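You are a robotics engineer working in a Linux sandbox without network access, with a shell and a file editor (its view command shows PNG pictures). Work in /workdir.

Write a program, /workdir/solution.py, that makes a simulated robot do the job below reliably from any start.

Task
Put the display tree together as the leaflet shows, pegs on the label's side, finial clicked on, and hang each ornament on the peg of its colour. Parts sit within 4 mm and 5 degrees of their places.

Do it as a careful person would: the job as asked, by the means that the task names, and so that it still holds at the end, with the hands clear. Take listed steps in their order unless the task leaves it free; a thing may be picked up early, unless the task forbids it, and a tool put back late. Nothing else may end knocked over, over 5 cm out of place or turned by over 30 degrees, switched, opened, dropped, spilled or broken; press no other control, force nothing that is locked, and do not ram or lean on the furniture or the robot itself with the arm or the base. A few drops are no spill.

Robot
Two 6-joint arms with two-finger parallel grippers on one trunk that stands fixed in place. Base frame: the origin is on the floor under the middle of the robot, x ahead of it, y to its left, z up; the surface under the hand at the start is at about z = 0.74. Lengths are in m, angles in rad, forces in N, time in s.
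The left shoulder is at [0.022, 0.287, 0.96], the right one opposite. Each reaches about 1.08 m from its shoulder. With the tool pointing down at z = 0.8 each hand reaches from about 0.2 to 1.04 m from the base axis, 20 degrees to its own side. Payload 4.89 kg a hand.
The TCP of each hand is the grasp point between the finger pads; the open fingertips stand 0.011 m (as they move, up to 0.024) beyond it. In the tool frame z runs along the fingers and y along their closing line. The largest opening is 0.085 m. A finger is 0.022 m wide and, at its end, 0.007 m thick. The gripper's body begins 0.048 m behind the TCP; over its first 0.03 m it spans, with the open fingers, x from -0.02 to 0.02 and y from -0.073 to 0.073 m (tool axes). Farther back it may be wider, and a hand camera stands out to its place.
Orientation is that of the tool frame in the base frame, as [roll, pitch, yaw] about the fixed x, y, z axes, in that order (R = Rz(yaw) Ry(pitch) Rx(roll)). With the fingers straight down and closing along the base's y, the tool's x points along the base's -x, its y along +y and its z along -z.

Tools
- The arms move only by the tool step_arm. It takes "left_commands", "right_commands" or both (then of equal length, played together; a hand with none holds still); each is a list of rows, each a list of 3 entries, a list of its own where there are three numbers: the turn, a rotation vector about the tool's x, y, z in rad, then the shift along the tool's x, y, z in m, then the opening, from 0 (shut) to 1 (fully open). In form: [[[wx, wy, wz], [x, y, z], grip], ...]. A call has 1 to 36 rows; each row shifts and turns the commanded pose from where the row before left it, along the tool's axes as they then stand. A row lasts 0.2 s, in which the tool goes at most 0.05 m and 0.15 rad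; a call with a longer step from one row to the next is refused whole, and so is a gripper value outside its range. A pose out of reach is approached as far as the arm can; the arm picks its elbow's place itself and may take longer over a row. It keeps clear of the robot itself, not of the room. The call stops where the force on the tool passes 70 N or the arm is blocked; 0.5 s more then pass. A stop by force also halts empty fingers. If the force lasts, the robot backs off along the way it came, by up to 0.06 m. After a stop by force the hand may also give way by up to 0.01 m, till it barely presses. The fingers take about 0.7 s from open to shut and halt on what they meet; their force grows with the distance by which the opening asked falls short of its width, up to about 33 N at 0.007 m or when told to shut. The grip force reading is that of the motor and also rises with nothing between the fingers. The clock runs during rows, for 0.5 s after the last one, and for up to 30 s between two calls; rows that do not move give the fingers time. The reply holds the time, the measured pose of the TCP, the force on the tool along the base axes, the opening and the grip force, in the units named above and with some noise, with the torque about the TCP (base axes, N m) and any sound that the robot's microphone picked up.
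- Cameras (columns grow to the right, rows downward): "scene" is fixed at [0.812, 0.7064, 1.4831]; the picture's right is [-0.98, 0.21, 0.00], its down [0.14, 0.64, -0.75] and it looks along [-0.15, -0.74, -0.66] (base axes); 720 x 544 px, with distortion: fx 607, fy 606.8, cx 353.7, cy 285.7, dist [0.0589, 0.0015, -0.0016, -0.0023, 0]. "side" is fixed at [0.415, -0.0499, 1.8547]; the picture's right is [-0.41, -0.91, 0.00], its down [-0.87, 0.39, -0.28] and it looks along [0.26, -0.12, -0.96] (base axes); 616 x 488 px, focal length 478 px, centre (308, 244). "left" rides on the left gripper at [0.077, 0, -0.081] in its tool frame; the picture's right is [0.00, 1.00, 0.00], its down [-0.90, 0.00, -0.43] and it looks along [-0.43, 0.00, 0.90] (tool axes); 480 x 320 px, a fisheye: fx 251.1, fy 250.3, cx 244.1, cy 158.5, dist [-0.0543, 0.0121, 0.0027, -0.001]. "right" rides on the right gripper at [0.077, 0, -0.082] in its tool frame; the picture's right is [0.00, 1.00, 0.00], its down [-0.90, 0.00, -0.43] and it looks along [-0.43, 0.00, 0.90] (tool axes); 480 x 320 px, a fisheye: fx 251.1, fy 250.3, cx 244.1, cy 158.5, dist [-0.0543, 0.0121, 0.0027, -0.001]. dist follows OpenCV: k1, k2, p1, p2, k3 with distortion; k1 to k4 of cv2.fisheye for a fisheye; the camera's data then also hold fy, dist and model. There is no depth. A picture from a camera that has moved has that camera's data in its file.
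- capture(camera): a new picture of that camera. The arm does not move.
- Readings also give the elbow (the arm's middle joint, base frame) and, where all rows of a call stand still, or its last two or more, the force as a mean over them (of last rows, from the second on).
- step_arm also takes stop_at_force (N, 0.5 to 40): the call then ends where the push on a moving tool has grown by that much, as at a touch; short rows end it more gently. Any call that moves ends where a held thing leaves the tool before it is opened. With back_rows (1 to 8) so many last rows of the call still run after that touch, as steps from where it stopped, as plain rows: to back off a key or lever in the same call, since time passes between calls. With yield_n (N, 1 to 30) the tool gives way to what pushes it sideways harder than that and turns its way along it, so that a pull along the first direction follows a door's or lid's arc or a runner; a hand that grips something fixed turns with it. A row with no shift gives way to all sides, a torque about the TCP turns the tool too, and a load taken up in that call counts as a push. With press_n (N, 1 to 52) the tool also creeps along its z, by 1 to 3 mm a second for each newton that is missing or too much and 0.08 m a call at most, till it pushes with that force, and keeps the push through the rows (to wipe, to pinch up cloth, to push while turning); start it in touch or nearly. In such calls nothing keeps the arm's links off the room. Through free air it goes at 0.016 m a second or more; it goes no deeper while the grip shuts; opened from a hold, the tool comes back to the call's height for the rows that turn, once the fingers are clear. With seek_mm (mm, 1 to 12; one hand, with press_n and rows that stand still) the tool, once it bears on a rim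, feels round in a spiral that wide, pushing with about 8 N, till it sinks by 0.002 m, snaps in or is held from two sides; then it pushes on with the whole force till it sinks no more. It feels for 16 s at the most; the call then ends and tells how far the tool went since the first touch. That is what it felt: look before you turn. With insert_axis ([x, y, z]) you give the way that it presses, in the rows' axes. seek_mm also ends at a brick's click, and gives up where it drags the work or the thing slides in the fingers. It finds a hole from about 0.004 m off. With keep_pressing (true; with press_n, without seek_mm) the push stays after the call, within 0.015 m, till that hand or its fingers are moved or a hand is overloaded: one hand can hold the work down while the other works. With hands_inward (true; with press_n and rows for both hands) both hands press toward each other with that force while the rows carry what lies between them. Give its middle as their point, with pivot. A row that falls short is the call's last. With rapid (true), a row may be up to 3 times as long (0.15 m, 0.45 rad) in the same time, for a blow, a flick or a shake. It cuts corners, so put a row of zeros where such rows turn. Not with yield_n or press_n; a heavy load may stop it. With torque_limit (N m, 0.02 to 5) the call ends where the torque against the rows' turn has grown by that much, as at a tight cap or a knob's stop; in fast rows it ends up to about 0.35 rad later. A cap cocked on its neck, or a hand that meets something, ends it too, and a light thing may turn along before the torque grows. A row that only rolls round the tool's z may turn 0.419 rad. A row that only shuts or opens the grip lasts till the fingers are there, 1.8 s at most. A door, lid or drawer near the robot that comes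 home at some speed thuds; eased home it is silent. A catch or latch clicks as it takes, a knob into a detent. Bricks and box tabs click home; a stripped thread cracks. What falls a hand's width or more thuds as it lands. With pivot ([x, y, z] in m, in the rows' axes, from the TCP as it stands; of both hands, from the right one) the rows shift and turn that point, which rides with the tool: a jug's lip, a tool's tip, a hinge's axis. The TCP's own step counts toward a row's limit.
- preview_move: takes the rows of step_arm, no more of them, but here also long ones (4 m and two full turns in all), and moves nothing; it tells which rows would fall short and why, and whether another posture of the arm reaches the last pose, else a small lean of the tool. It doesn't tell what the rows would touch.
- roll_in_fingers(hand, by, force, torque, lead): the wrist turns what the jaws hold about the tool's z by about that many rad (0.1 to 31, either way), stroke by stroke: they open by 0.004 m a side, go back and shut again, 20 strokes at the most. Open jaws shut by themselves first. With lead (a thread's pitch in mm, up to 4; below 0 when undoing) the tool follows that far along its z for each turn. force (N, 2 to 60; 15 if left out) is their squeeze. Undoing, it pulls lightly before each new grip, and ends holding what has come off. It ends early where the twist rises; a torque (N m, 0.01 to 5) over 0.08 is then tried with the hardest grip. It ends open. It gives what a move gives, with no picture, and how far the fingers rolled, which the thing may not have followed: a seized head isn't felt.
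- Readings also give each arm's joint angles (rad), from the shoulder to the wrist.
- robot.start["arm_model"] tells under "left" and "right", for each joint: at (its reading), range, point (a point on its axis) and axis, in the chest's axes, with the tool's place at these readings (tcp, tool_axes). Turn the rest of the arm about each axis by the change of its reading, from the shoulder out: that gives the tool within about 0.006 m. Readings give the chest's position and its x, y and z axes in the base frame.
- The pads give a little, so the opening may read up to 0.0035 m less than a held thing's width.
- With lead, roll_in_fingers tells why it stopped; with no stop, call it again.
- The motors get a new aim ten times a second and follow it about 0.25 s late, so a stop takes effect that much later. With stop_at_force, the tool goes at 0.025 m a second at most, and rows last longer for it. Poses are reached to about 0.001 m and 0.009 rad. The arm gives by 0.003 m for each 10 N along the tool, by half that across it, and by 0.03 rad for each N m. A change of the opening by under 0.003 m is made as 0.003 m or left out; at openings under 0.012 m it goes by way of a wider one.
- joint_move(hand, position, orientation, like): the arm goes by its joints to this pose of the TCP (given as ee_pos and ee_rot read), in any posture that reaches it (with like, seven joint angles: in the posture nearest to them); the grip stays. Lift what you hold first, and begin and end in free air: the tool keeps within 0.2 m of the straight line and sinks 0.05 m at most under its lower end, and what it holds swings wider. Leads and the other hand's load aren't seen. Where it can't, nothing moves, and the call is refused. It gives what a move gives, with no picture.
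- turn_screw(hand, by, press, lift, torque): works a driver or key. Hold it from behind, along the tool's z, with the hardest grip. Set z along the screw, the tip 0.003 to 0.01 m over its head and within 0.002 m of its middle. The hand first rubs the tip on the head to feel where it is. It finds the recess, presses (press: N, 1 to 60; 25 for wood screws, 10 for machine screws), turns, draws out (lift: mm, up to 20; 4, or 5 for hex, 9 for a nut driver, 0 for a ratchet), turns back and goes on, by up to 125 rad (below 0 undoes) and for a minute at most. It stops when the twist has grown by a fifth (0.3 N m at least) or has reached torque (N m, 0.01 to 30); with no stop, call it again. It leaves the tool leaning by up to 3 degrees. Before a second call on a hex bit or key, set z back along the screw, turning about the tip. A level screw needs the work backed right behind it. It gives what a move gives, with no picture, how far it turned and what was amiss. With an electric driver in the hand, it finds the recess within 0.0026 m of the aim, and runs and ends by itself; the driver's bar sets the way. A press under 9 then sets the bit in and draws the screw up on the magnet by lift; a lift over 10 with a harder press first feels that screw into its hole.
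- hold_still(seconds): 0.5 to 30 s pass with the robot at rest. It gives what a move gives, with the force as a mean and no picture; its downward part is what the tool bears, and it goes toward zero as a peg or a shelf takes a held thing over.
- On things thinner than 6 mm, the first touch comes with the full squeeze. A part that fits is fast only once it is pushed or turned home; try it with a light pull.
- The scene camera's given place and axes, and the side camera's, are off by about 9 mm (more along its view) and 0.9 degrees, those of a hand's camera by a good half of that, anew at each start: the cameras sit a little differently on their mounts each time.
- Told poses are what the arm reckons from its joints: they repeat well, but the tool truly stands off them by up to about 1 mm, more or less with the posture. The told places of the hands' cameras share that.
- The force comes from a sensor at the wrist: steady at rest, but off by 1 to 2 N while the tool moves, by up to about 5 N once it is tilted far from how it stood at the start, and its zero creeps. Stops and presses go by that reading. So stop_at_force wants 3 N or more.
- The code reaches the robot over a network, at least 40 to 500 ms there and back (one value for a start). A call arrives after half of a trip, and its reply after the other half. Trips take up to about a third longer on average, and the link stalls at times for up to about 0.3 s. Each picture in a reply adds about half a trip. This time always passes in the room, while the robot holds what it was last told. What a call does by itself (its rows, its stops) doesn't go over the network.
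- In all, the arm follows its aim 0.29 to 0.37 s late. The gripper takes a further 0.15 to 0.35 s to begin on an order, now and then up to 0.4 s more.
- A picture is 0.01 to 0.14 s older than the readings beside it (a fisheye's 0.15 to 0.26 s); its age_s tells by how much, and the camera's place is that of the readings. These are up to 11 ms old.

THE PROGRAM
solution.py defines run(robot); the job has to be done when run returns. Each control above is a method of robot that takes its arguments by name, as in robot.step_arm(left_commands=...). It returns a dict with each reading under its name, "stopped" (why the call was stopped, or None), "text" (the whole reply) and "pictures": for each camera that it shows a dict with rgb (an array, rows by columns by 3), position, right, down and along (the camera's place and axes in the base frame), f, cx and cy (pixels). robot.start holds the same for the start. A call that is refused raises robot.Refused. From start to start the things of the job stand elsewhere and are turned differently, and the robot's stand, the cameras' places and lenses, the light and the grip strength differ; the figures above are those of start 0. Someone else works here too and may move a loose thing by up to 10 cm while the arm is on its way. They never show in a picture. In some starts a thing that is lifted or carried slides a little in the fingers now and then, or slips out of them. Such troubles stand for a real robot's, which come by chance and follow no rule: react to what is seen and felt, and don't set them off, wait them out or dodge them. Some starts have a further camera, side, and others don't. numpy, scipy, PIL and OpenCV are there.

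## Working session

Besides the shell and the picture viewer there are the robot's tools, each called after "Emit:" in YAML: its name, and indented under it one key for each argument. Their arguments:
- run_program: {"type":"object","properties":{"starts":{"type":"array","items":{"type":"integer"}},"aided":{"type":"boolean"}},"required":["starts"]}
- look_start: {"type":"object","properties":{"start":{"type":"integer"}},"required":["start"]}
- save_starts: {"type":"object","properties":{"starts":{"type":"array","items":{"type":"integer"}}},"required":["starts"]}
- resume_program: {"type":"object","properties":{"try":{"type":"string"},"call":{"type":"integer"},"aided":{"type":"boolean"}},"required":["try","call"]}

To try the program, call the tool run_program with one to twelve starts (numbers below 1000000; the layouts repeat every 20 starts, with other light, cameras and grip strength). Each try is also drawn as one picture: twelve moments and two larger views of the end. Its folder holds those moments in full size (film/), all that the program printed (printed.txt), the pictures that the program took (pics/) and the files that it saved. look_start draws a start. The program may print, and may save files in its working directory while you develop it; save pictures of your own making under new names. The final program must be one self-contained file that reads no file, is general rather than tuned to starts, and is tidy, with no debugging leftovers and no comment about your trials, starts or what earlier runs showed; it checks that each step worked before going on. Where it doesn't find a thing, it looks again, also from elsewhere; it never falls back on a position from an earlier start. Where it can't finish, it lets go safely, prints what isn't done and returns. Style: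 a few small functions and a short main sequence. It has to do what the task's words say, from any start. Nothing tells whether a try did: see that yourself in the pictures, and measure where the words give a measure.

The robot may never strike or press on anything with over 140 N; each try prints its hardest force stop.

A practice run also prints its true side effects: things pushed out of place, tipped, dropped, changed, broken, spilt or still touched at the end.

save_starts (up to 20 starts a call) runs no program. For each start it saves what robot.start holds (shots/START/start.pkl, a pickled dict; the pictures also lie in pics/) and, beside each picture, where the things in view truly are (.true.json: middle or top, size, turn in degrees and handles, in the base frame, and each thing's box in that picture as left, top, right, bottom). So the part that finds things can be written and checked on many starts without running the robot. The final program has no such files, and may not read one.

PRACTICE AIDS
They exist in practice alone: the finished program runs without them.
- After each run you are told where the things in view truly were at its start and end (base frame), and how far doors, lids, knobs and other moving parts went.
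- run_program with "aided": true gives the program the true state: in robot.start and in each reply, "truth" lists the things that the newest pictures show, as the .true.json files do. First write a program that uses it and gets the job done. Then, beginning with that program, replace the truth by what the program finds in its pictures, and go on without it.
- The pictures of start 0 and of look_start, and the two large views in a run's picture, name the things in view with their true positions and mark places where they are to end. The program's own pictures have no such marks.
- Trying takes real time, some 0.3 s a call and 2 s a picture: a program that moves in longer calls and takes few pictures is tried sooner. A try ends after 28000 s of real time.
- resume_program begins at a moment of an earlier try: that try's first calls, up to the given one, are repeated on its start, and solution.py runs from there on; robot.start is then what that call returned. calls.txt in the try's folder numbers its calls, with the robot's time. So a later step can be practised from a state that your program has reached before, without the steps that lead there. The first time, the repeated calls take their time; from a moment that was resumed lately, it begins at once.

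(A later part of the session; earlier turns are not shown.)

```bash
cd /workdir; ls; ls runs dev src; cat src/p1.py
```

```text
dev
pics
runs
shots
solution.py
src
start0
view
dev:
base.py
cal0.py
cal1.pkl
cam.py
exp.py
exp_arm.py
geo.py
geo2.pkl
geo2.py
kin.py
mont.py
mounts.pkl
off.py
overview.py
t_cal.py
t_fing.py
t_pad.py
t_spot.py
tab.py
vis.py
win.py

runs:
002_start1
003_start1
004_start1
005_start1
006_start1
007_start1
008_start1
009_start1
010_start1
011_start20
011_start21
011_start22
011_start23
011_start24
011_start25
011_start26
011_start27
011_start28
011_start29

src:
p1.py
"""Builds the display tree and hangs its ornaments.

Poses are 4 x 4 matrices in metres, turns are in degrees, outlines of parts in millimetres.
"""
import itertools

import cv2
import numpy as np
from scipy import fft
from scipy.ndimage import gaussian_filter
from scipy.optimize import least_squares
from scipy.spatial.transform import Rotation

MM = 1e-3
TABLE = 0.74
X, Y, Z = np.eye(3)
inv = np.linalg.inv
norm = np.linalg.norm


# ---------------------------------------------------------------- poses

def pose(place=(0, 0, 0), axes=np.eye(3)):
    T = np.eye(4)
    T[:3, :3], T[:3, 3] = axes, place
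    return T


def shift(x=0., y=0., z=0.):
    return pose((x, y, z))


def turn(axis, degrees):
    return pose(axes=Rotation.from_rotvec(np.radians(degrees) * axis).as_matrix())


def twist(v):
    return pose(v[:3], Rotation.from_rotvec(v[3:]).as_matrix())


def untwist(T):
    return np.r_[T[:3, 3], Rotation.from_matrix(T[:3, :3]).as_rotvec()]


def carry(T, points):
    return np.asarray(points) @ T[:3, :3].T + T[:3, 3]


def unit(v):
    return v / (norm(v, axis=-1, keepdims=True) + 1e-12)


def heading(T):
    return np.degrees(np.arctan2(T[1, 0], T[0, 0]))


def wrap(degrees):
    return (degrees + 180) % 360 - 180


def corners(low, high):
    return np.array(list(itertools.product(*zip(low, high))), float)


# ---------------------------------------------------------------- outlines: rows of point and direction

def line(a, b, gap=3.):
    a, b = np.array(a, float), np.array(b, float)
    n = max(2, round(norm(b - a) / gap))
    return np.hstack([a + (b - a) * (np.arange(n)[:, None] + 0.5) / n, np.tile(unit(b - a), (n, 1))])


def circle(centre, r, n=16, u=X, v=Y):
    a = np.arange(n)[:, None] * 2 * np.pi / n
    return np.hstack([centre + r * (np.cos(a) * u + np.sin(a) * v), np.cos(a) * v - np.sin(a) * u])


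def frame(x, y, cut, gap):
    return np.vstack([line((s * (x - cut), s * y, 0), (s * (cut - x), s * y, 0), gap) for s in (1, -1)] +
                     [line((s * x, s * (cut - y), 0), (s * x, s * (y - cut), 0), gap) for s in (1, -1)])


def rosette(radius, r, start):
    return np.vstack([circle(radius * turn(Z, start + 45 * k)[:3, 0], r, 8) for k in range(8)])


def tube(spine, r, eye):
    side = r * unit(np.cross(spine[:, 3:], spine[:, :3] - eye))
    return np.vstack([np.hstack([spine[:, :3] + s * side, spine[:, 3:]]) for s in (1, -1)])


def block(low, high, eye):
    """The edges of a box that stand against what is behind it."""
    edges = []
    for a, b in itertools.combinations(corners(low, high), 2):
        facing = np.where(a == high, eye > a, eye < a)
        if (a == b).sum() == 2 and facing[a == b].sum() == 1:
            edges.append(line(a + unit(b - a), b - unit(b - a), np.sqrt(norm(b - a)) / 3))
    return np.vstack(edges)


def foot_outline(eye):
    return np.vstack([frame(85, 60, 10, 3), rosette(41.5, 7.4, 22.5), rosette(41.5, 3.05, 22.5),
                      rosette(25.5, 2.45, 0), rosette(51.1, 1.9, 0)])


def mast_outline(eye):
    """From its thick end along x."""
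    steps = [block((a, -h, -h), (b, h, h), eye) for a, b, h in ((0, 105, 10), (105, 197, 7.8), (197, 213, 5.6))]
    return np.vstack(steps + [tube(line((214, 0, 0), (222, 0, 0), 2), 3.75, eye)])


def peg(x):
    """A peg's root in its arm's frame; it points along its own -y."""
    return shift(x * MM, -0.014, -0.008) @ turn(X, -5.2)


def arm_outline(half, hole, pegs):
    """From the top of the hole, with the pegs toward -y."""
    dots = [circle(x * X, 6.25) for p in pegs for x in ([p] if p else [-16, 16])]
    dots += [circle((p + d) * X, 3.05, 8) for p in pegs if p for d in (-11.6, 11.6)]
    top = np.vstack(dots + [frame(hole, hole, 1, 1.5), frame(half, 14, 3, 5)])
    spines = np.vstack([line(*carry(peg(p), [-0.005 * Y, -0.025 * Y]) / MM) for p in pegs])
    return lambda eye: np.vstack([top, tube(spines, 2.25, eye)])


def ornament_outline(eye):
    """From the middle of the face, with the ring toward x."""
    return np.vstack([circle(0 * X, 24, 64), tube(circle(RING / MM, 7.85, 20), 2.1, eye)])


def finial_outline(eye):
    """From the middle of the ball."""
    u = unit(np.cross(eye, Y + 0.3 * X))
    ball, base = circle(0 * X, 14.1, 48, u, np.cross(unit(eye), u)), circle(-17.2 * Z, 13.2, 32)
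    shows = norm(np.cross(base[:, :3], unit(eye)), axis=1) > 16
    return np.vstack([ball[ball[:, 2] > -5], base[shows & (base[:, :2] @ eye[:2] > 0)]])


def tray_outline(x, y):
    return lambda eye: np.vstack([frame(x, y, 8, 4), frame(x - 6, y - 6, 4, 4)])


def fingers_outline(eye):
    """The pads of the open fingers, in the tool frame."""
    ends = (((-10.5, 42.6, -23), (-10.5, 42.6, 8)), ((-8, 42.6, 11.2), (8, 42.6, 11.2)), ((-8, 42.6, -26.1), (6, 42.6, -26.1)),
            ((11, 44.2, -23), (11, 44.2, 7)), ((11, 49.5, -23), (11, 49.5, 2)),
            ((11, 44.5, 8.4), (11, 48.5, 8.4)), ((11, 45, -25.8), (11, 49, -25.8)))
    pad = np.vstack([line(a, b, 1) for a, b in ends])
    return np.vstack([pad, pad * [1, -1, 1, 1, -1, 1]])


def leaflet_outline(eye):
    """From the middle of the lower edge; the sheet leans toward y."""
    sides = [line((x, 0, 0), (x, 30, 60)) for x in (-210, 210)]
    return np.vstack(sides + [line((-210, 0, 0), (210, 0, 0), 5)])


class Thing:
    """A thing's looks and its pose as last seen.

    Its origin lies `rest` mm over the table; its paint shows at the points `on` and not at the points `off`.
    """

    def __init__(self, name, outline, rest, paint, on, off=None):
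        self.name, self.outline, self.rest, self.paint = name, outline, rest * MM, paint
        self.patch = np.vstack([np.c_[rows[:, :3] * MM, np.full(len(rows), sign / len(rows))]
                                for sign, rows in ((1, on), (-1, off)) if rows is not None])
        self.pose = None

    def edges(self, T, eye):
        rows = self.outline(carry(inv(T), eye) / MM)
        return rows[:, :3] * MM, rows[:, 3:]


RING = np.array([33, 0, -4.5]) * MM
PEGS = {'long arm': dict(green=129, yellow=43, orange=-43, red=-129), 'short arm': dict(pink=86, purple=0, blue=-86)}
HUES = dict(green=122, yellow=50, orange=25, red=358, pink=328, purple=274, blue=224)


def make_things():
    """A paint is a hue, its spread, a range of saturation and a range of brightness."""
    bright, O = (0.3, 9), np.zeros(3)
    wood, brown, black = (40, 14, (0.22, 0.6), bright), (22, 16, (0.22, 0.8), (-1, 0.8)), (0, 999, (-1, 9), (-1, 0.5))
    gold, white = (46, 10, (0.48, 9), bright), (0, 999, (-1, 0.24), (0.6, 9))
    paints = {name: (hue, 13 if hue < 60 or hue > 340 else 24, (0.45 if hue < 60 else 0.22, 9), bright) for name, hue in HUES.items()}
    ends = np.vstack([line(3 * X, 20 * X), line(195 * X, 212 * X)])
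    round_mast = np.vstack([circle(-10 * X, 3), circle(232 * X, 3), circle((100, 20, 0), 3), circle((100, -20, 0), 3)])
    things = [
        Thing('foot', foot_outline, 30, black, frame(72, 52, 0, 3)),
        Thing('mast', mast_outline, 15, brown, ends, round_mast),
        Thing('long arm', arm_outline(150, 8, PEGS['long arm'].values()), 21, paints['orange'], circle(-43 * X, 3)),
        Thing('short arm', arm_outline(107, 5.8, PEGS['short arm'].values()), 21, paints['purple'], circle(16 * X, 3)),
        Thing('finial', finial_outline, 19, gold, circle(O, 9), circle(O, 21)),
        Thing('stick tray', tray_outline(165, 120), 9, wood, frame(162, 117, 0, 4), frame(153, 108, 0, 4)),
        Thing('ornament tray', tray_outline(165, 110), 9, wood, frame(162, 107, 0, 4), frame(153, 98, 0, 4)),
        Thing('leaflet', leaflet_outline, 0, white, line((-210, 10, 20), (210, 10, 20)), line((-210, -15, 0), (210, -15, 0)))]
    things += [Thing(name, ornament_outline, 12, paint, circle(O, 21.5, 48)) for name, paint in paints.items()]
    return {thing.name: thing for thing in things}


# ---------------------------------------------------------------- seeing

def sample(image, uv):
    uv = uv.astype(np.float32)
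    return cv2.remap(image, uv[..., 0], uv[..., 1], cv2.INTER_LINEAR)


def fingertip(width):
    """How far the fingertips stand beyond the TCP."""
    return np.interp(width, [0.019, 0.028, 0.047, 0.064, 0.085], [0.0245, 0.0239, 0.0216, 0.0182, 0.0111])


class View:
    """A picture of a hand's fisheye camera; `clear` marks the pixels that the fingers leave free."""

    def __init__(self, picture, mount, tool, width):
        axes = np.column_stack([picture['right'], picture['down'], picture['along']])
        self.told = pose(picture['position'], Rotation.from_matrix(axes).as_matrix())
        self.pose, self.lens = self.told @ mount, picture
        self.rgb = cv2.GaussianBlur(picture['rgb'].astype(np.float32) / 255, (0, 0), 0.6)
        self.lab = cv2.cvtColor(self.rgb, cv2.COLOR_RGB2Lab)
        self.clear = np.zeros(self.rgb.shape[:2], np.uint8)
        cv2.circle(self.clear, (round(picture['cx']), round(picture['cy'])), 240, 1, -1)
        self.clear[:4], self.clear[-4:], self.clear[:, :4], self.clear[:, -4:] = 0, 0, 0, 0
        tip, gap = fingertip(width), width / 2 - 0.0005
        pad = corners((-0.012, gap, tip - 0.04), (0.012, gap + 0.009, tip + 0.001))
        link = corners((-0.014, gap + 0.004, tip - 0.055), (0.014, gap + 0.024, tip - 0.02))
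        knuckle = np.vstack([link - 0.012 * Z, corners((-0.02, 0.01, -0.075), (0.02, 0.068, -0.055))])
        for part, side in itertools.product((pad, link, knuckle), (1, -1)):
            hull = cv2.convexHull(np.round(self.pixels(carry(tool, part * [1, side, 1]))).astype(np.int32))
            cv2.fillConvexPoly(self.clear, hull, 0)

    def project(self, q):
        lens, r = self.lens, np.hypot(q[..., 0], q[..., 1]) + 1e-12
        a = np.minimum(np.arctan2(r, q[..., 2]), 1.4)
        s = a * np.polyval(list(lens['dist'])[::-1] + [1], a * a) / r
        return np.stack([lens['cx'] + lens['f'] * s * q[..., 0], lens['cy'] + lens['fy'] * s * q[..., 1]], -1)

    def pixels(self, points):
        return self.project(carry(inv(self.pose), points))

    def shows(self, uv):
        return sample(self.clear, uv[None])[0] > 0


def nearest_edges(view, uv, normal, reach):
    """How far along each normal the likeliest edge lies, and how plain it is."""
    s = np.arange(-reach - 1, reach + 1.1, 0.5)
    path, along = uv[:, None] + s[:, None] * normal[:, None], normal[:, None, ::-1] * [1, -1]
    profile = sum(sample(view.lab, path + k * along) for k in (-1, 0, 1)) / 3
    slope, s = norm(profile[:, 2:] - profile[:, :-2], axis=-1), s[1:-1]
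    peak = (slope[:, 1:-1] >= slope[:, :-2]) & (slope[:, 1:-1] > slope[:, 2:])
    k = 1 + np.argmax(peak * np.sqrt(slope[:, 1:-1]) * np.exp(-0.5 * (s[1:-1] / reach) ** 2), 1)
    a, b, c = (slope[np.arange(len(k)), k + d] for d in (-1, 0, 1))
    offset = s[k] + np.clip(0.25 * (a - c) / np.minimum(a - 2 * b + c, -1e-6), -0.5, 0.5)
    return offset, peak.any(1) * np.clip(b / 4, 0, 1) ** 2


def edge_terms(view, thing, T, sigma, reach):
    points, directions = thing.edges(T, view.pose[:3, 3])
    uv = view.pixels(carry(T, points))
    normal = unit(view.pixels(carry(T, points + 1e-4 * directions)) - uv)[:, ::-1] * [1, -1]
    slopes = [((view.pixels(carry(T @ twist(d), points)) - uv) * normal).sum(1) * 1e3 for d in np.diag(sigma) * 1e-3]
    return np.column_stack(slopes + [*nearest_edges(view, uv, normal, reach)])[view.shows(uv)]


def fit(views, thing, T, doubt):
    """Fits the outline to the edges near T, whose doubt is in mm and degrees along its own axes.

    Returns the pose and the share of the outline that lies on edges.
    """
    sigma, x = np.r_[np.multiply(doubt[:3], MM), np.radians(doubt[3:])], np.zeros(6)
    for reach in (4, 3, 3, 2, 2, 1.5):
        terms = np.vstack([edge_terms(view, thing, T @ twist(x * sigma), sigma, reach) for view in views])
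        J, offset, plain, d = terms[:, :6], terms[:, 6], terms[:, 7], np.zeros(6)
        for _ in range(6):
            weight = plain / (1 + ((offset - J @ d) / (0.25 * reach)) ** 2) ** 2
            d = np.linalg.solve(J.T @ (J * weight[:, None]) + np.eye(6), J.T @ (weight * offset) - x)
        x = x + d
    return T @ twist(x * sigma), plain @ (np.abs(offset - J @ d) < 0.8) / max(len(plain), 40)


def likeness(view, paint):
    hue, spread, saturation, brightness = paint
    h, s, v = np.moveaxis(cv2.cvtColor(view.rgb, cv2.COLOR_RGB2HSV), -1, 0)
    v = v / np.percentile(v[view.clear > 0], 75)
    within = [np.clip(np.minimum(c - low, high - c) / 0.1 + 0.5, 0, 1) for c, (low, high) in ((s, saturation), (v, brightness))]
    return (np.exp(-0.5 * (wrap(h - hue) / spread) ** 4) * within[0] * within[1] * view.clear).astype(np.float32)


def edge_field(lab, faint):
    """For each pixel, the plainness of its edge and twice the angle of its normal, as a complex number."""
    g = np.gradient(lab, axis=0) + 1j * np.gradient(lab, axis=1)
    return ((g * g).sum(-1) / ((np.abs(g) ** 2).sum(-1) + faint)).astype(np.complex64)


def spot(view, thing, T, span, turns, cell=2 * MM):
    """Searches T's plane within span for the thing's outline and paint. Returns the best pose and its score."""
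    eye = carry(inv(T), view.pose[:3, 3])
    n = fft.next_fast_len(int(2 * (span + norm(thing.edges(T, view.pose[:3, 3])[0], axis=1).max()) / cell) + 16)
    grid = np.dstack([*(np.mgrid[:n, :n] - n // 2) * cell, np.zeros((n, n))])
    uv = view.pixels(carry(T, grid))
    clear, lab = cv2.erode(sample(view.clear, uv), np.ones((3, 3))), sample(view.lab, uv)
    edges = edge_field(lab, 6) * clear
    edges = fft.fft2(gaussian_filter(edges, 0.7) - gaussian_filter(edges, 4))
    painted = fft.fft2(sample(likeness(view, thing.paint), uv))

    def flat(points):
        return (eye + (points - eye) * eye[2] / (eye[2] - points[:, 2:]))[:, :2] @ [1, 1j] / cell

    def match(image, where, weights):
        kernel, at = np.zeros((n, n), np.complex64), np.round(where)
        np.add.at(kernel, (at.real.astype(int) % n, at.imag.astype(int) % n), weights)
        return fft.ifft2(image * fft.fft2(kernel).conj()).real

    best, allowed = (T, 0), (np.abs(grid) <= span).all(-1)
    for spin in (turn(Z, degrees) for degrees in turns):
        points, directions = (carry(spin, rows) for rows in thing.edges(T @ spin, view.pose[:3, 3]))
        along = np.exp(2j * np.angle(flat(points + 1e-4 * directions) - flat(points)))
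        paint = match(painted, flat(carry(spin, thing.patch[:, :3])), thing.patch[:, 3])
        score = match(edges, flat(points), -along / len(points)) * np.clip(paint / 0.6, 0, 1) * allowed
        k = np.unravel_index(score.argmax(), score.shape)
        if score[k] > best[1]:
            best = T @ shift(*grid[k]) @ spin, score[k]
    return best


def find_mount(view, tool):
    """The camera's offset from its told pose, from where it sees the open fingers, and how well they fit."""
    fingers = Thing('fingers', fingers_outline, 0, None, fingers_outline(None))
    points, directions = fingers.edges(tool, view.pose[:3, 3])
    offsets = np.mgrid[-18:19:1.5, -15:16:1.5, -18:19:1.5].reshape(3, -1).T * MM
    along = view.pixels(carry(tool, points + 1e-4 * directions)) - view.pixels(carry(tool, points))
    edges = gaussian_filter(edge_field(view.lab, 1), 1.5)
    uv = view.pixels(carry(tool, points[::3] + offsets[:, None]))
    score = (sample(edges.real, uv) + 1j * sample(edges.imag, uv)) @ -np.exp(-2j * np.angle(along[::3] @ [1j, 1]))
    view.clear[:] = 1
    seen, quality = fit([view], fingers, tool @ pose(offsets[score.real.argmax()]), (2, 2, 2, ROT, ROT, ROT))
    return inv(view.told) @ tool @ inv(seen) @ view.pose, quality
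```

```bash
cd /workdir; cat dev/kin.py; cat dev/exp.py; cat dev/exp_arm.py; cat dev/off.py; cat dev/t_fing.py
```

```text
def wrist(side, T):
    """The wrist's cross axis and the forearm's end for a tool pose."""
    centre = T[:3, 3]-0.242*T[:3, 2]-[0.06, 0.42*side, 0.96]
    a = np.arctan2(centre[1], centre[0])+side*np.arcsin(0.134/np.hypot(*centre[:2]))
    n = np.array([-np.sin(a), np.cos(a), 0])
    cross = unit(np.cross(T[:3, 2], n))
    return cross, centre-0.1*cross+side*0.134*n
def roll(side, T):
    cross = wrist(side, T)[0]
    return np.degrees(np.arctan2(-cross@T[:3, 1], -cross@T[:3, 0]))
def between(side, A, B, s):
    z = unit(A[:3, 2]*(1-s)+B[:3, 2]*s)
    T = pose(A[:3, 3]*(1-s)+B[:3, 3]*s, axes(z, np.cross(Y+0.01*X, z)))
    return T@turn(Z, roll(side, T)-roll(side, A)*(1-s)-roll(side, B)*s)
def travel(H, *goals, **kw):
    side = 1 if H.name == 'left' else -1
    path, A = [], H.aim
    for B in goals:
        n = int(1+max(np.linalg.norm(B[:3, 3]-A[:3, 3])/0.035, (abs(roll(side, A)-roll(side, B))+60*np.linalg.norm(B[:3, 2]-A[:3, 2]))/7))
        path += [between(side, A, B, (i+1)/n) for i in range(n)]; A = B
    H.move(*path, **kw)
def hand_at(point, heading, tilt, spin=0.):
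    return shift(*point)@tool(heading, tilt)@turn(Z, spin)
import pickle
def tool(yaw=0., pitch=0.): return turn(Z, yaw)@turn(Y, -pitch)@turn(Y, 180)
def fmt(T): return f"{np.round(T[:3,3]*1e3,1)} {np.round(Rotation.from_matrix(T[:3,:3]).as_euler('ZYX',degrees=True),1)}"
def rel(A, B):
    v = untwist(inv(A)@B); return f"{np.round(v[:3]*1e3,2)} {np.round(np.degrees(v[3:]),2)}"
LOG = open('log.txt', 'w')
def log(*a): print(*a, file=LOG, flush=True)
class Hand:
    def __init__(self, robot, name, mount):
        self.robot, self.name, self.mount = robot, name, mount
        self.read(robot.start); self.aim = self.at; self.grip = min(1., self.width/0.085)
    def read(self, r):
        n = self.name; self.r = r
        self.at = pose(r[n+'_ee_pos'], Rotation.from_euler('xyz', r[n+'_ee_rot']).as_matrix())
        self.width = r[n+'_gripper_width']; self.force = np.array(r[n+'_wrist_force'])
    def say(self, tag):
        extra = [l for l in self.r['text'].split('\n') if not l.startswith(('left_', 'right_', 'chest', 'time')) and 'joints allow' not in l]
        log(tag, fmt(self.at), 'off', rel(self.aim, self.at), 'F', self.force, 'T', self.r[self.name+'_torque'], 'w', self.width, 'q', np.round(self.r[self.name+'_joint angles'], 2), extra)
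    def move(self, *goals, width=None, step=0.04, rest=2, tag='', **kw):
        if width is not None: self.grip = float(width/0.085)
        rows, a = [], self.aim
        for b in goals:
            w = untwist(inv(a)@b)[3:]; d = b[:3, 3]-a[:3, 3]
            n = int(max(1, np.ceil(np.linalg.norm(d)/step), np.ceil(np.linalg.norm(w)/0.14)))
            for i in range(n):
                rows.append([(w/n).tolist(), ((a[:3, :3]@Rotation.from_rotvec(w*i/n).as_matrix()).T@d/n).tolist(), self.grip])
            a = b
        rows += [[[0, 0, 0], [0, 0, 0], self.grip]]*rest
        for i in range(0, len(rows), 36):
            self.read(self.robot.step_arm(**{self.name+'_commands': rows[i:i+36]}, **kw))
            if self.r['stopped']: break
        self.aim = a; self.say(tag)
        v = untwist(inv(a)@self.at)
        if self.r['stopped'] or np.linalg.norm(v[:3]) > 0.002 or np.linalg.norm(v[3:]) > 0.02 or 'press_n' in kw: self.aim = self.at
    def look(self, name=None):
        r = self.robot.capture(camera=self.name)
        if name: pickle.dump(r, open(name+'.pkl', 'wb'))
        self.truth = {t['name']: t for t in r.get('truth', [])}
        return View(r['pictures'][self.name], self.mount)
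    def eye_at(self, point, d, yaw, pitch):
        T = tool(yaw, pitch); T[:3, 3] = np.array(point)-T[:3, :3]@(np.array([0.077, 0, -0.081])+d*np.array([-0.43, 0, 0.9])); return T

def foot_shape(eye):
    out = [square(85, 60, 0, 10, 6)]
    for k in range(8):
        a = np.radians(45*k); u = np.array([np.cos(a), np.sin(a), 0]); a += np.pi/8; v = np.array([np.cos(a), np.sin(a), 0])
        out += [circle(41.5*v, 7.4, 12), circle(41.5*v, 3.05, 8), circle(25.5*u, 2.45, 8), circle(51.1*u, 1.9, 8)]
    return np.vstack(out)
def mast_shape(eye):
    out = []
    for h, z0, z1 in ((10, 0, 105), (7.8, 105, 197), (5.6, 197, 213)):
        out.append(post(h, z0+2, z1-2, eye, 2.))
        for n in (X, -X, Y, -Y):
            t = np.cross(Z, n)
            if (eye@n > h) != (eye[2] > z1): out.append(line(h*n-(h-1)*t+z1*Z, h*n+(h-1)*t+z1*Z, 1.5))
            if z0 == 0 and (eye@n > h) != (eye[2] < 0): out.append(line(h*n-(h-1)*t, h*n+(h-1)*t, 1.5))
    out.append(tube(line((0, 0, 216), (0, 0, 222), 1.5), 3.75, eye))
    return np.vstack(out)
def arm_shape(long):
    def shape(eye):
        xs = (-129, -43, 43, 129) if long else (-86, 86)
        out = [circle(x*X, 6.25) for x in xs+(() if long else (-16, 16))]+[circle((x+k)*X, 3.05, 8) for x in xs for k in (-11.6, 11.6)]
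        h = 8 if long else 5.8
        return np.vstack(out+[square(h, h, 0, 1, 1.5), square(150 if long else 107, 14, 0, 3, 6)])
    return shape
def fit(views, shape, T, sigma=(.004, .004, .002, .01, .01, .03), reaches=(8, 6, 4, 3, 2, 1.5), name=None):
    S = [shape(carry(inv(T), v.pose[:3, 3])/MM) for v in views]
    model = lambda x, _: [(v, place(inv(v.pose)@T@twist(x), s)) for v, s in zip(views, S)]
    x, q, rms = solve(model, np.zeros(6), sigma, reaches)
    if name: cv2.imwrite(name+'.png', draw(*model(x, x)[0], 2))
    log('  fit', name, fmt(T@twist(x)), 'moved', rel(T, T@twist(x)), 'q %.2f rms %.2f' % (q, rms))
    return T@twist(x)
def axes(z, x): z = unit(np.array(z, float)); x = unit(np.array(x, float)); return np.column_stack([x, np.cross(z, x), z])
ML = twist(np.r_[np.array([2.73, 2.06, -3.47])*MM, np.radians([-0.04, -0.11, 0.41])])
import numpy as np, cv2
from scipy.spatial.transform import Rotation
MM = 1e-3
X, Y, Z = np.eye(3)

def pose(place=(0, 0, 0), axes=np.eye(3)):
    T = np.eye(4); T[:3, :3] = axes; T[:3, 3] = place
    return T
def shift(x=0., y=0., z=0.): return pose((x, y, z))
def turn(axis, degrees): return pose(axes=Rotation.from_rotvec(np.radians(degrees)*np.asarray(axis)).as_matrix())
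def twist(v): return pose(v[:3], Rotation.from_rotvec(v[3:]).as_matrix())
def untwist(T): return np.r_[T[:3, 3], Rotation.from_matrix(T[:3, :3]).as_rotvec()]
def carry(T, points): return np.asarray(points)@T[:3, :3].T+T[:3, 3]
def unit(v): return v/(np.linalg.norm(v, axis=-1, keepdims=True)+1e-12)
inv = np.linalg.inv

class View:
    def __init__(self, picture, mount=np.eye(4)):
        axes = np.column_stack([picture['right'], picture['down'], picture['along']])
        self.told = pose(picture['position'], Rotation.from_matrix(axes).as_matrix())
        self.pose = self.told@mount
        self.lens = picture
        self.rgb = picture['rgb']
        self.lab = cv2.cvtColor(cv2.GaussianBlur(self.rgb.astype(np.float32)/255, (0, 0), 0.6), cv2.COLOR_RGB2Lab)
    def project(self, q):
        L = self.lens; k = L['dist']
        r = np.hypot(q[..., 0], q[..., 1])+1e-12
        a = np.minimum(np.arctan2(r, q[..., 2]), 1.4)
        s = a*(1+k[0]*a**2+k[1]*a**4+k[2]*a**6+k[3]*a**8)/r
        return np.stack([L['cx']+L['f']*s*q[..., 0], L['cy']+L['fy']*s*q[..., 1]], -1)
    def pixels(self, points): return self.project(carry(inv(self.pose), points))
    def inside(self, uv, margin=4):
        h, w = self.rgb.shape[:2]
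        return (np.abs(uv-[w/2, h/2]) < [w/2-margin, h/2-margin]).all(-1) & (np.linalg.norm(uv-[w/2, h/2], axis=-1) < 245)

def sample(image, uv):
    uv = uv.astype(np.float32)
    return cv2.remap(image, uv[..., 0], uv[..., 1], cv2.INTER_LINEAR, borderMode=cv2.BORDER_REPLICATE)

def circle(centre, r, n=16, u=X, v=Y):
    a = np.arange(n)[:, None]*2*np.pi/n
    return np.hstack([centre+r*(np.cos(a)*u+np.sin(a)*v), np.cos(a)*v-np.sin(a)*u])
def line(a, b, gap=3.):
    a, b = np.array(a, float), np.array(b, float)
    n = max(2, round(np.linalg.norm(b-a)/gap))
    return np.hstack([a+(b-a)*((np.arange(n)[:, None]+0.5)/n), np.tile(unit(b-a), (n, 1))])
def square(hx, hy, z, cut=1., gap=3.):
    return np.vstack([line((s*(hx-cut), s*hy, z), (-s*(hx-cut), s*hy, z), gap) for s in (1, -1)] +
                     [line((s*hx, -s*(hy-cut), z), (s*hx, s*(hy-cut), z), gap) for s in (1, -1)])
def tube(spine, r, eye):
    side = r*unit(np.cross(spine[:, 3:], spine[:, :3]-eye))
    return np.vstack([np.hstack([spine[:, :3]+s*side, s*spine[:, 3:]]) for s in (1, -1)])
def ball(centre, r, eye, n=32):
    w = unit(centre-eye); u = unit(np.cross(w, Y+0.3*X))
    return circle(centre, r*(1+0.5*(r/np.linalg.norm(centre-eye))**2), n, u, np.cross(w, u))
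def post(half, z0, z1, eye, gap=3.):
    out = []
    for sx, sy in ((1, 1), (-1, 1), (-1, -1), (1, -1)):
        if (sx*eye[0] > half) != (sy*eye[1] > half):
            out.append(line((sx*half, sy*half, z0+1), (sx*half, sy*half, z1-1), gap))
    return np.vstack(out) if out else np.zeros((0, 6))

def find_edges(view, uv, normal, reach):
    s = np.arange(-reach-1, reach+1.1, 0.5)
    along = normal[:, ::-1]*[1, -1]
    line_ = uv[:, None]+s[:, None]*normal[:, None]
    profile = sum(sample(view.lab, line_+k*along[:, None]) for k in (-1, 0, 1))/3
    slope = np.linalg.norm(profile[:, 2:]-profile[:, :-2], axis=-1); s = s[1:-1]
    peak = (slope[:, 1:-1] >= slope[:, :-2]) & (slope[:, 1:-1] > slope[:, 2:])
    k = 1+np.argmax(peak*np.sqrt(slope[:, 1:-1])*np.exp(-0.5*(s[1:-1]/reach)**2), 1)
    a, b, c = (slope[np.arange(len(k)), k+d] for d in (-1, 0, 1))
    offset = s[k]+np.clip(0.25*(a-c)/np.minimum(a-2*b+c, -1e-6), -0.5, 0.5)
    return offset, peak.any(1)*np.clip(b/6, 0, 1)**2

def solve(model, x, sigma, reaches=(6, 4, 3, 2, 2, 1.5)):
    """model(x) -> list of (view, samples in the camera frame)"""
    x0, x, sigma = np.array(x, float), np.array(x, float), np.asarray(sigma, float)
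    for reach in reaches:
        base = model(x, x); moved = [model(x+np.eye(len(x))[i]*sigma[i]*1e-3, x) for i in range(len(x))]
        J, r, w = [], [], []
        for j, (view, S) in enumerate(base):
            uv = view.project(S[:, :3]); t = unit(view.project(S[:, :3]+1e-4*S[:, 3:])-uv); n = t[:, ::-1]*[1, -1]
            off, wt = find_edges(view, uv, n, reach)
            J.append(np.column_stack([((view.project(m[j][1][:, :3])-uv)*n).sum(1)*1e3 for m in moved])); r.append(off); w.append(wt*view.inside(uv))
        J, r, w = np.vstack(J), np.concatenate(r), np.concatenate(w)
        d = np.zeros(len(x))
        for _ in range(6):
            W = w/(1+((r-J@d)/(0.25*reach))**2)**2
            d = np.linalg.solve(J.T@(J*W[:, None])+np.eye(len(x)), J.T@(W*r)-(x-x0)/sigma)
        x = x+d*sigma
    e = r-J@d
    return x, (w*(np.abs(e) < 0.7)).sum()/len(w), np.sqrt((W*e*e).sum()/W.sum())

def place(T, S):
    return np.hstack([carry(T, S[:, :3]*MM), S[:, 3:]@T[:3, :3].T])

def draw(view, S, scale=3, crop=True):
    im = cv2.resize((255*(view.rgb[..., ::-1]/255.)**0.7).astype(np.uint8), None, fx=scale, fy=scale, interpolation=cv2.INTER_CUBIC)
    uv = (view.project(S[:, :3])+0.5)*scale-0.5
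    for p in uv: cv2.circle(im, tuple(np.round(p*16).astype(int)), 14, (0, 255, 0), -1, cv2.LINE_AA, 4)
    return im
import pickle
def tool(yaw=0., pitch=0.): return turn(Z, yaw)@turn(Y, -pitch)@turn(Y, 180)
def fmt(T): return f"{np.round(T[:3,3]*1e3,1)} {np.round(Rotation.from_matrix(T[:3,:3]).as_euler('ZYX',degrees=True),1)}"
def rel(A, B):
    v = untwist(inv(A)@B); return f"{np.round(v[:3]*1e3,2)} {np.round(np.degrees(v[3:]),2)}"
LOG = open('log.txt', 'w')
def log(*a): print(*a, file=LOG, flush=True)
class Hand:
    def __init__(self, robot, name, mount):
        self.robot, self.name, self.mount = robot, name, mount
        self.read(robot.start); self.aim = self.at; self.grip = min(1., self.width/0.085)
    def read(self, r):
        n = self.name; self.r = r
        self.at = pose(r[n+'_ee_pos'], Rotation.from_euler('xyz', r[n+'_ee_rot']).as_matrix())
        self.width = r[n+'_gripper_width']; self.force = np.array(r[n+'_wrist_force'])
    def say(self, tag):
        extra = [l for l in self.r['text'].split('\n') if not l.startswith(('left_', 'right_', 'chest', 'time')) and 'joints allow' not in l]
        log(tag, fmt(self.at), 'off', rel(self.aim, self.at), 'F', self.force, 'T', self.r[self.name+'_torque'], 'w', self.width, 'q', np.round(self.r[self.name+'_joint angles'], 2), extra)
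    def move(self, *goals, width=None, step=0.04, rest=2, tag='', **kw):
        if width is not None: self.grip = float(width/0.085)
        rows, a = [], self.aim
        for b in goals:
            w = untwist(inv(a)@b)[3:]; d = b[:3, 3]-a[:3, 3]
            n = int(max(1, np.ceil(np.linalg.norm(d)/step), np.ceil(np.linalg.norm(w)/0.14)))
            for i in range(n):
                rows.append([(w/n).tolist(), ((a[:3, :3]@Rotation.from_rotvec(w*i/n).as_matrix()).T@d/n).tolist(), self.grip])
            a = b
        rows += [[[0, 0, 0], [0, 0, 0], self.grip]]*rest
        for i in range(0, len(rows), 36):
            self.read(self.robot.step_arm(**{self.name+'_commands': rows[i:i+36]}, **kw))
            if self.r['stopped']: break
        self.aim = a; self.say(tag)
        v = untwist(inv(a)@self.at)
        if self.r['stopped'] or np.linalg.norm(v[:3]) > 0.002 or np.linalg.norm(v[3:]) > 0.02 or 'press_n' in kw: self.aim = self.at
    def look(self, name=None):
        r = self.robot.capture(camera=self.name)
        if name: pickle.dump(r, open(name+'.pkl', 'wb'))
        self.truth = {t['name']: t for t in r.get('truth', [])}
        return View(r['pictures'][self.name], self.mount)
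    def eye_at(self, point, d, yaw, pitch):
        T = tool(yaw, pitch); T[:3, 3] = np.array(point)-T[:3, :3]@(np.array([0.077, 0, -0.081])+d*np.array([-0.43, 0, 0.9])); return T

def foot_shape(eye):
    out = [square(85, 60, 0, 10, 6)]
    for k in range(8):
        a = np.radians(45*k); u = np.array([np.cos(a), np.sin(a), 0]); a += np.pi/8; v = np.array([np.cos(a), np.sin(a), 0])
        out += [circle(41.5*v, 7.4, 12), circle(41.5*v, 3.05, 8), circle(25.5*u, 2.45, 8), circle(51.1*u, 1.9, 8)]
    return np.vstack(out)
def mast_shape(eye):
    out = []
    for h, z0, z1 in ((10, 0, 105), (7.8, 105, 197), (5.6, 197, 213)):
        out.append(post(h, z0+2, z1-2, eye, 2.))
        for n in (X, -X, Y, -Y):
            t = np.cross(Z, n)
            if (eye@n > h) != (eye[2] > z1): out.append(line(h*n-(h-1)*t+z1*Z, h*n+(h-1)*t+z1*Z, 1.5))
            if z0 == 0 and (eye@n > h) != (eye[2] < 0): out.append(line(h*n-(h-1)*t, h*n+(h-1)*t, 1.5))
    out.append(tube(line((0, 0, 216), (0, 0, 222), 1.5), 3.75, eye))
    return np.vstack(out)
def arm_shape(long):
    def shape(eye):
        xs = (-129, -43, 43, 129) if long else (-86, 86)
        out = [circle(x*X, 6.25) for x in xs+(() if long else (-16, 16))]+[circle((x+k)*X, 3.05, 8) for x in xs for k in (-11.6, 11.6)]
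        h = 8 if long else 5.8
        return np.vstack(out+[square(h, h, 0, 1, 1.5), square(150 if long else 107, 14, 0, 3, 6)])
    return shape
def fit(views, shape, T, sigma=(.004, .004, .002, .01, .01, .03), reaches=(8, 6, 4, 3, 2, 1.5), name=None):
    S = [shape(carry(inv(T), v.pose[:3, 3])/MM) for v in views]
    model = lambda x, _: [(v, place(inv(v.pose)@T@twist(x), s)) for v, s in zip(views, S)]
    x, q, rms = solve(model, np.zeros(6), sigma, reaches)
    if name: cv2.imwrite(name+'.png', draw(*model(x, x)[0], 2))
    log('  fit', name, fmt(T@twist(x)), 'moved', rel(T, T@twist(x)), 'q %.2f rms %.2f' % (q, rms))
    return T@twist(x)
def axes(z, x): z = unit(np.array(z, float)); x = unit(np.array(x, float)); return np.column_stack([x, np.cross(z, x), z])
ML = twist(np.r_[np.array([2.73, 2.06, -3.47])*MM, np.radians([-0.04, -0.11, 0.41])])
def wrist(side, T):
    """The wrist's cross axis and the forearm's end for a tool pose."""
    centre = T[:3, 3]-0.242*T[:3, 2]-[0.06, 0.42*side, 0.96]
    a = np.arctan2(centre[1], centre[0])+side*np.arcsin(0.134/np.hypot(*centre[:2]))
    n = np.array([-np.sin(a), np.cos(a), 0])
    cross = unit(np.cross(T[:3, 2], n))
    return cross, centre-0.1*cross+side*0.134*n
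def roll(side, T):
    cross = wrist(side, T)[0]
    return np.degrees(np.arctan2(-cross@T[:3, 1], -cross@T[:3, 0]))
def between(side, A, B, s):
    z = unit(A[:3, 2]*(1-s)+B[:3, 2]*s)
    T = pose(A[:3, 3]*(1-s)+B[:3, 3]*s, axes(z, np.cross(Y+0.01*X, z)))
    return T@turn(Z, roll(side, T)-roll(side, A)*(1-s)-roll(side, B)*s)
def travel(H, *goals, **kw):
    side = 1 if H.name == 'left' else -1
    path, A = [], H.aim
    for B in goals:
        n = int(1+max(np.linalg.norm(B[:3, 3]-A[:3, 3])/0.035, (abs(roll(side, A)-roll(side, B))+60*np.linalg.norm(B[:3, 2]-A[:3, 2]))/7))
        path += [between(side, A, B, (i+1)/n) for i in range(n)]; A = B
    H.move(*path, **kw)
def hand_at(point, heading, tilt, spin=0.):
    return shift(*point)@tool(heading, tilt)@turn(Z, spin)
def run(robot):
    L = Hand(robot, 'left', ML)
    arm = shift(.6315, .225, .761)@turn(Z, -90); mast = shift(.754, -.043, .748)@turn(Z, -5)
    G = hand_at((-.027, 0, .0105), 0, 45, 180)
    travel(L, shift(-.05, .1, .1)@L.aim, shift(z=.07)@arm@G, width=.045, tag='hover')
    arm = fit([L.look('a0')], arm_shape(True), arm, name='a0')
    L.move(shift(z=.02)@arm@G, tag='near')
    arm = fit([L.look('a1')], arm_shape(True), arm, name='a1')
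    L.move(arm@G, step=.005, stop_at_force=6, tag='down')
    L.move(width=0, rest=6, tag='shut')
    held = inv(L.at)@arm
    L.move(shift(z=.25)@L.aim, tag='lift')
    sg = (.002, .002, .002, .01, .02, .01)
    held = inv(L.at)@fit([L.look('a2')], arm_shape(True), L.at@held, sg, (4, 3, 2, 1.5), name='a2'); log('held', fmt(inv(held)))
    over = mast@shift(z=.223+.016+.012)
    travel(L, shift(-.1, .25, .02)@over@inv(held), shift(0, .05)@over@inv(held), tag='beside')
    v1 = L.look('a3'); held = inv(L.at)@fit([v1], arm_shape(True), L.at@held, sg, (4, 3, 2, 1.5), name='a3'); log('held', fmt(inv(held)))
    L.move(shift(0, -.05)@over@inv(held), tag='beside2')
    v2 = L.look('a4')
    m1 = fit([v1], mast_shape, mast, (.003, .003, .001, .02, .02, .02), name='a3m'); m2 = fit([v2], mast_shape, mast, (.003, .003, .001, .02, .02, .02), name='a4m')
    mast = fit([v1, v2], mast_shape, mast, (.003, .003, .001, .02, .02, .02), name='a34m')
    for m in (m1, m2, mast): log('top', fmt(m@shift(z=.2)))
    at = lambda z: mast@shift(z=z+.016)@inv(held)
    L.move(at(.23), tag='over'); L.look('a5')
    L.move(at(.215), step=.003, stop_at_force=5, tag='pin'); L.look('a6')
    L.move(at(.2), step=.003, stop_at_force=5, tag='sec'); L.look('a7'); log(rel(mast, L.at@held))
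    L.move(at(.17), step=.002, stop_at_force=8, tag='shoulder'); L.look('a8'); log(rel(mast, L.at@held))
    if not L.r['stopped']:
        L.move(at(.10), step=.004, stop_at_force=8, tag='seat'); L.look('a9'); log(rel(mast, L.at@held))
        L.move(width=.045, rest=5, tag='open'); L.look('a10'); log(L.truth.get('long peg arm'), L.truth.get('stepped mast'))
        L.move(L.aim@shift(z=-.08), tag='back')
import sys,pickle,time,glob,os
exec(open('/workdir/src/p1.py').read())
def view(f,mount=np.eye(4)):
    r=pickle.load(open(f,'rb')); return View(list(r['pictures'].values())[0],mount,r['tool'],r['width'])
def fmt(T): return f"{np.round(T[:3,3]*1e3,1)} {np.round(Rotation.from_matrix(T[:3,:3]).as_euler('ZYX',degrees=True),1)}"
def true_pose(T,name):
    key={'foot':'tree foot','mast':'stepped mast','long arm':'long peg arm','short arm':'short peg arm','finial':'gold finial'}.get(name,name if 'tray' in name or name=='leaflet' else name+' ornament')
    t=T[key]; P=shift(*t['centre'])@turn(Z,t['yaw'])
    if name=='foot': return P@shift(z=.015)
    if name=='leaflet': return P@shift(0,-.096,-.133)
    if name=='mast': return P@shift(-.1115)
    if 'arm' in name: return P@shift(0,.0155,.008)
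    if name=='finial': return P@shift(z=.0017)
    if 'tray' in name: return P@shift(z=.0045)
    return P@turn(Z,90)@shift(-.0095,0,.0045)
def draw(v,items=(),scale=2):
    im=(255*v.rgb[...,::-1]**0.7).astype(np.uint8).copy()
    im=cv2.resize(im,None,fx=scale,fy=scale,interpolation=cv2.INTER_CUBIC)
    c,_=cv2.findContours(cv2.resize(v.clear,None,fx=scale,fy=scale,interpolation=cv2.INTER_NEAREST),cv2.RETR_LIST,cv2.CHAIN_APPROX_NONE); cv2.drawContours(im,c,-1,(0,0,255),1)
    for th,T in items:
        for p in (v.pixels(carry(T,th.edges(T,v.pose[:3,3])[0]))+.5)*scale-.5: cv2.circle(im,tuple(np.round(p*16).astype(int)),12,(0,255,0),-1,cv2.LINE_AA,4)
    return im
def mont(ims,cols,f='/workdir/view/a.png'):
    ims=list(ims)
    while len(ims)%cols: ims.append(ims[0]*0)
    cv2.imwrite(f,np.vstack([np.hstack(ims[i:i+cols]) for i in range(0,len(ims),cols)]))
exec(open('/workdir/dev/off.py').read())
from multiprocessing import Pool
M=pickle.load(open('/workdir/dev/mounts.pkl','rb')); ROT=float(sys.argv[1])
def job(key):
    s,h=key; out=[]
    for f in sorted(glob.glob(f'/workdir/runs/011_start{s}/[sc]{h}?.pkl'))[-6:]:
        v=view(f); tool=pickle.load(open(f,'rb'))['tool']; m,q=find_mount(v,tool)
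        p=carry(inv(v.told),tool[:3,3]); e=carry(m,p)-carry(M[key],p)
        out.append([*e*1e3,*np.degrees(untwist(m)[3:]),q])
    return np.array(out)
if __name__=='__main__':
    t0=time.time(); keys=list(M); R=Pool(2).map(job,keys); print(time.time()-t0)
    for k,r in zip(keys,R): print(k,'mean',np.round(np.median(r[:,:3],0),1),'dev',np.round(np.abs(r[:,:3]-np.median(r[:,:3],0)).max(0),1),'rot',np.round(np.median(r[:,3:6],0),2),np.round(np.degrees(untwist(M[k])[3:]),2),'q',np.round(r[:,6].min(),2),np.round(r[:,6].max(),2))
```

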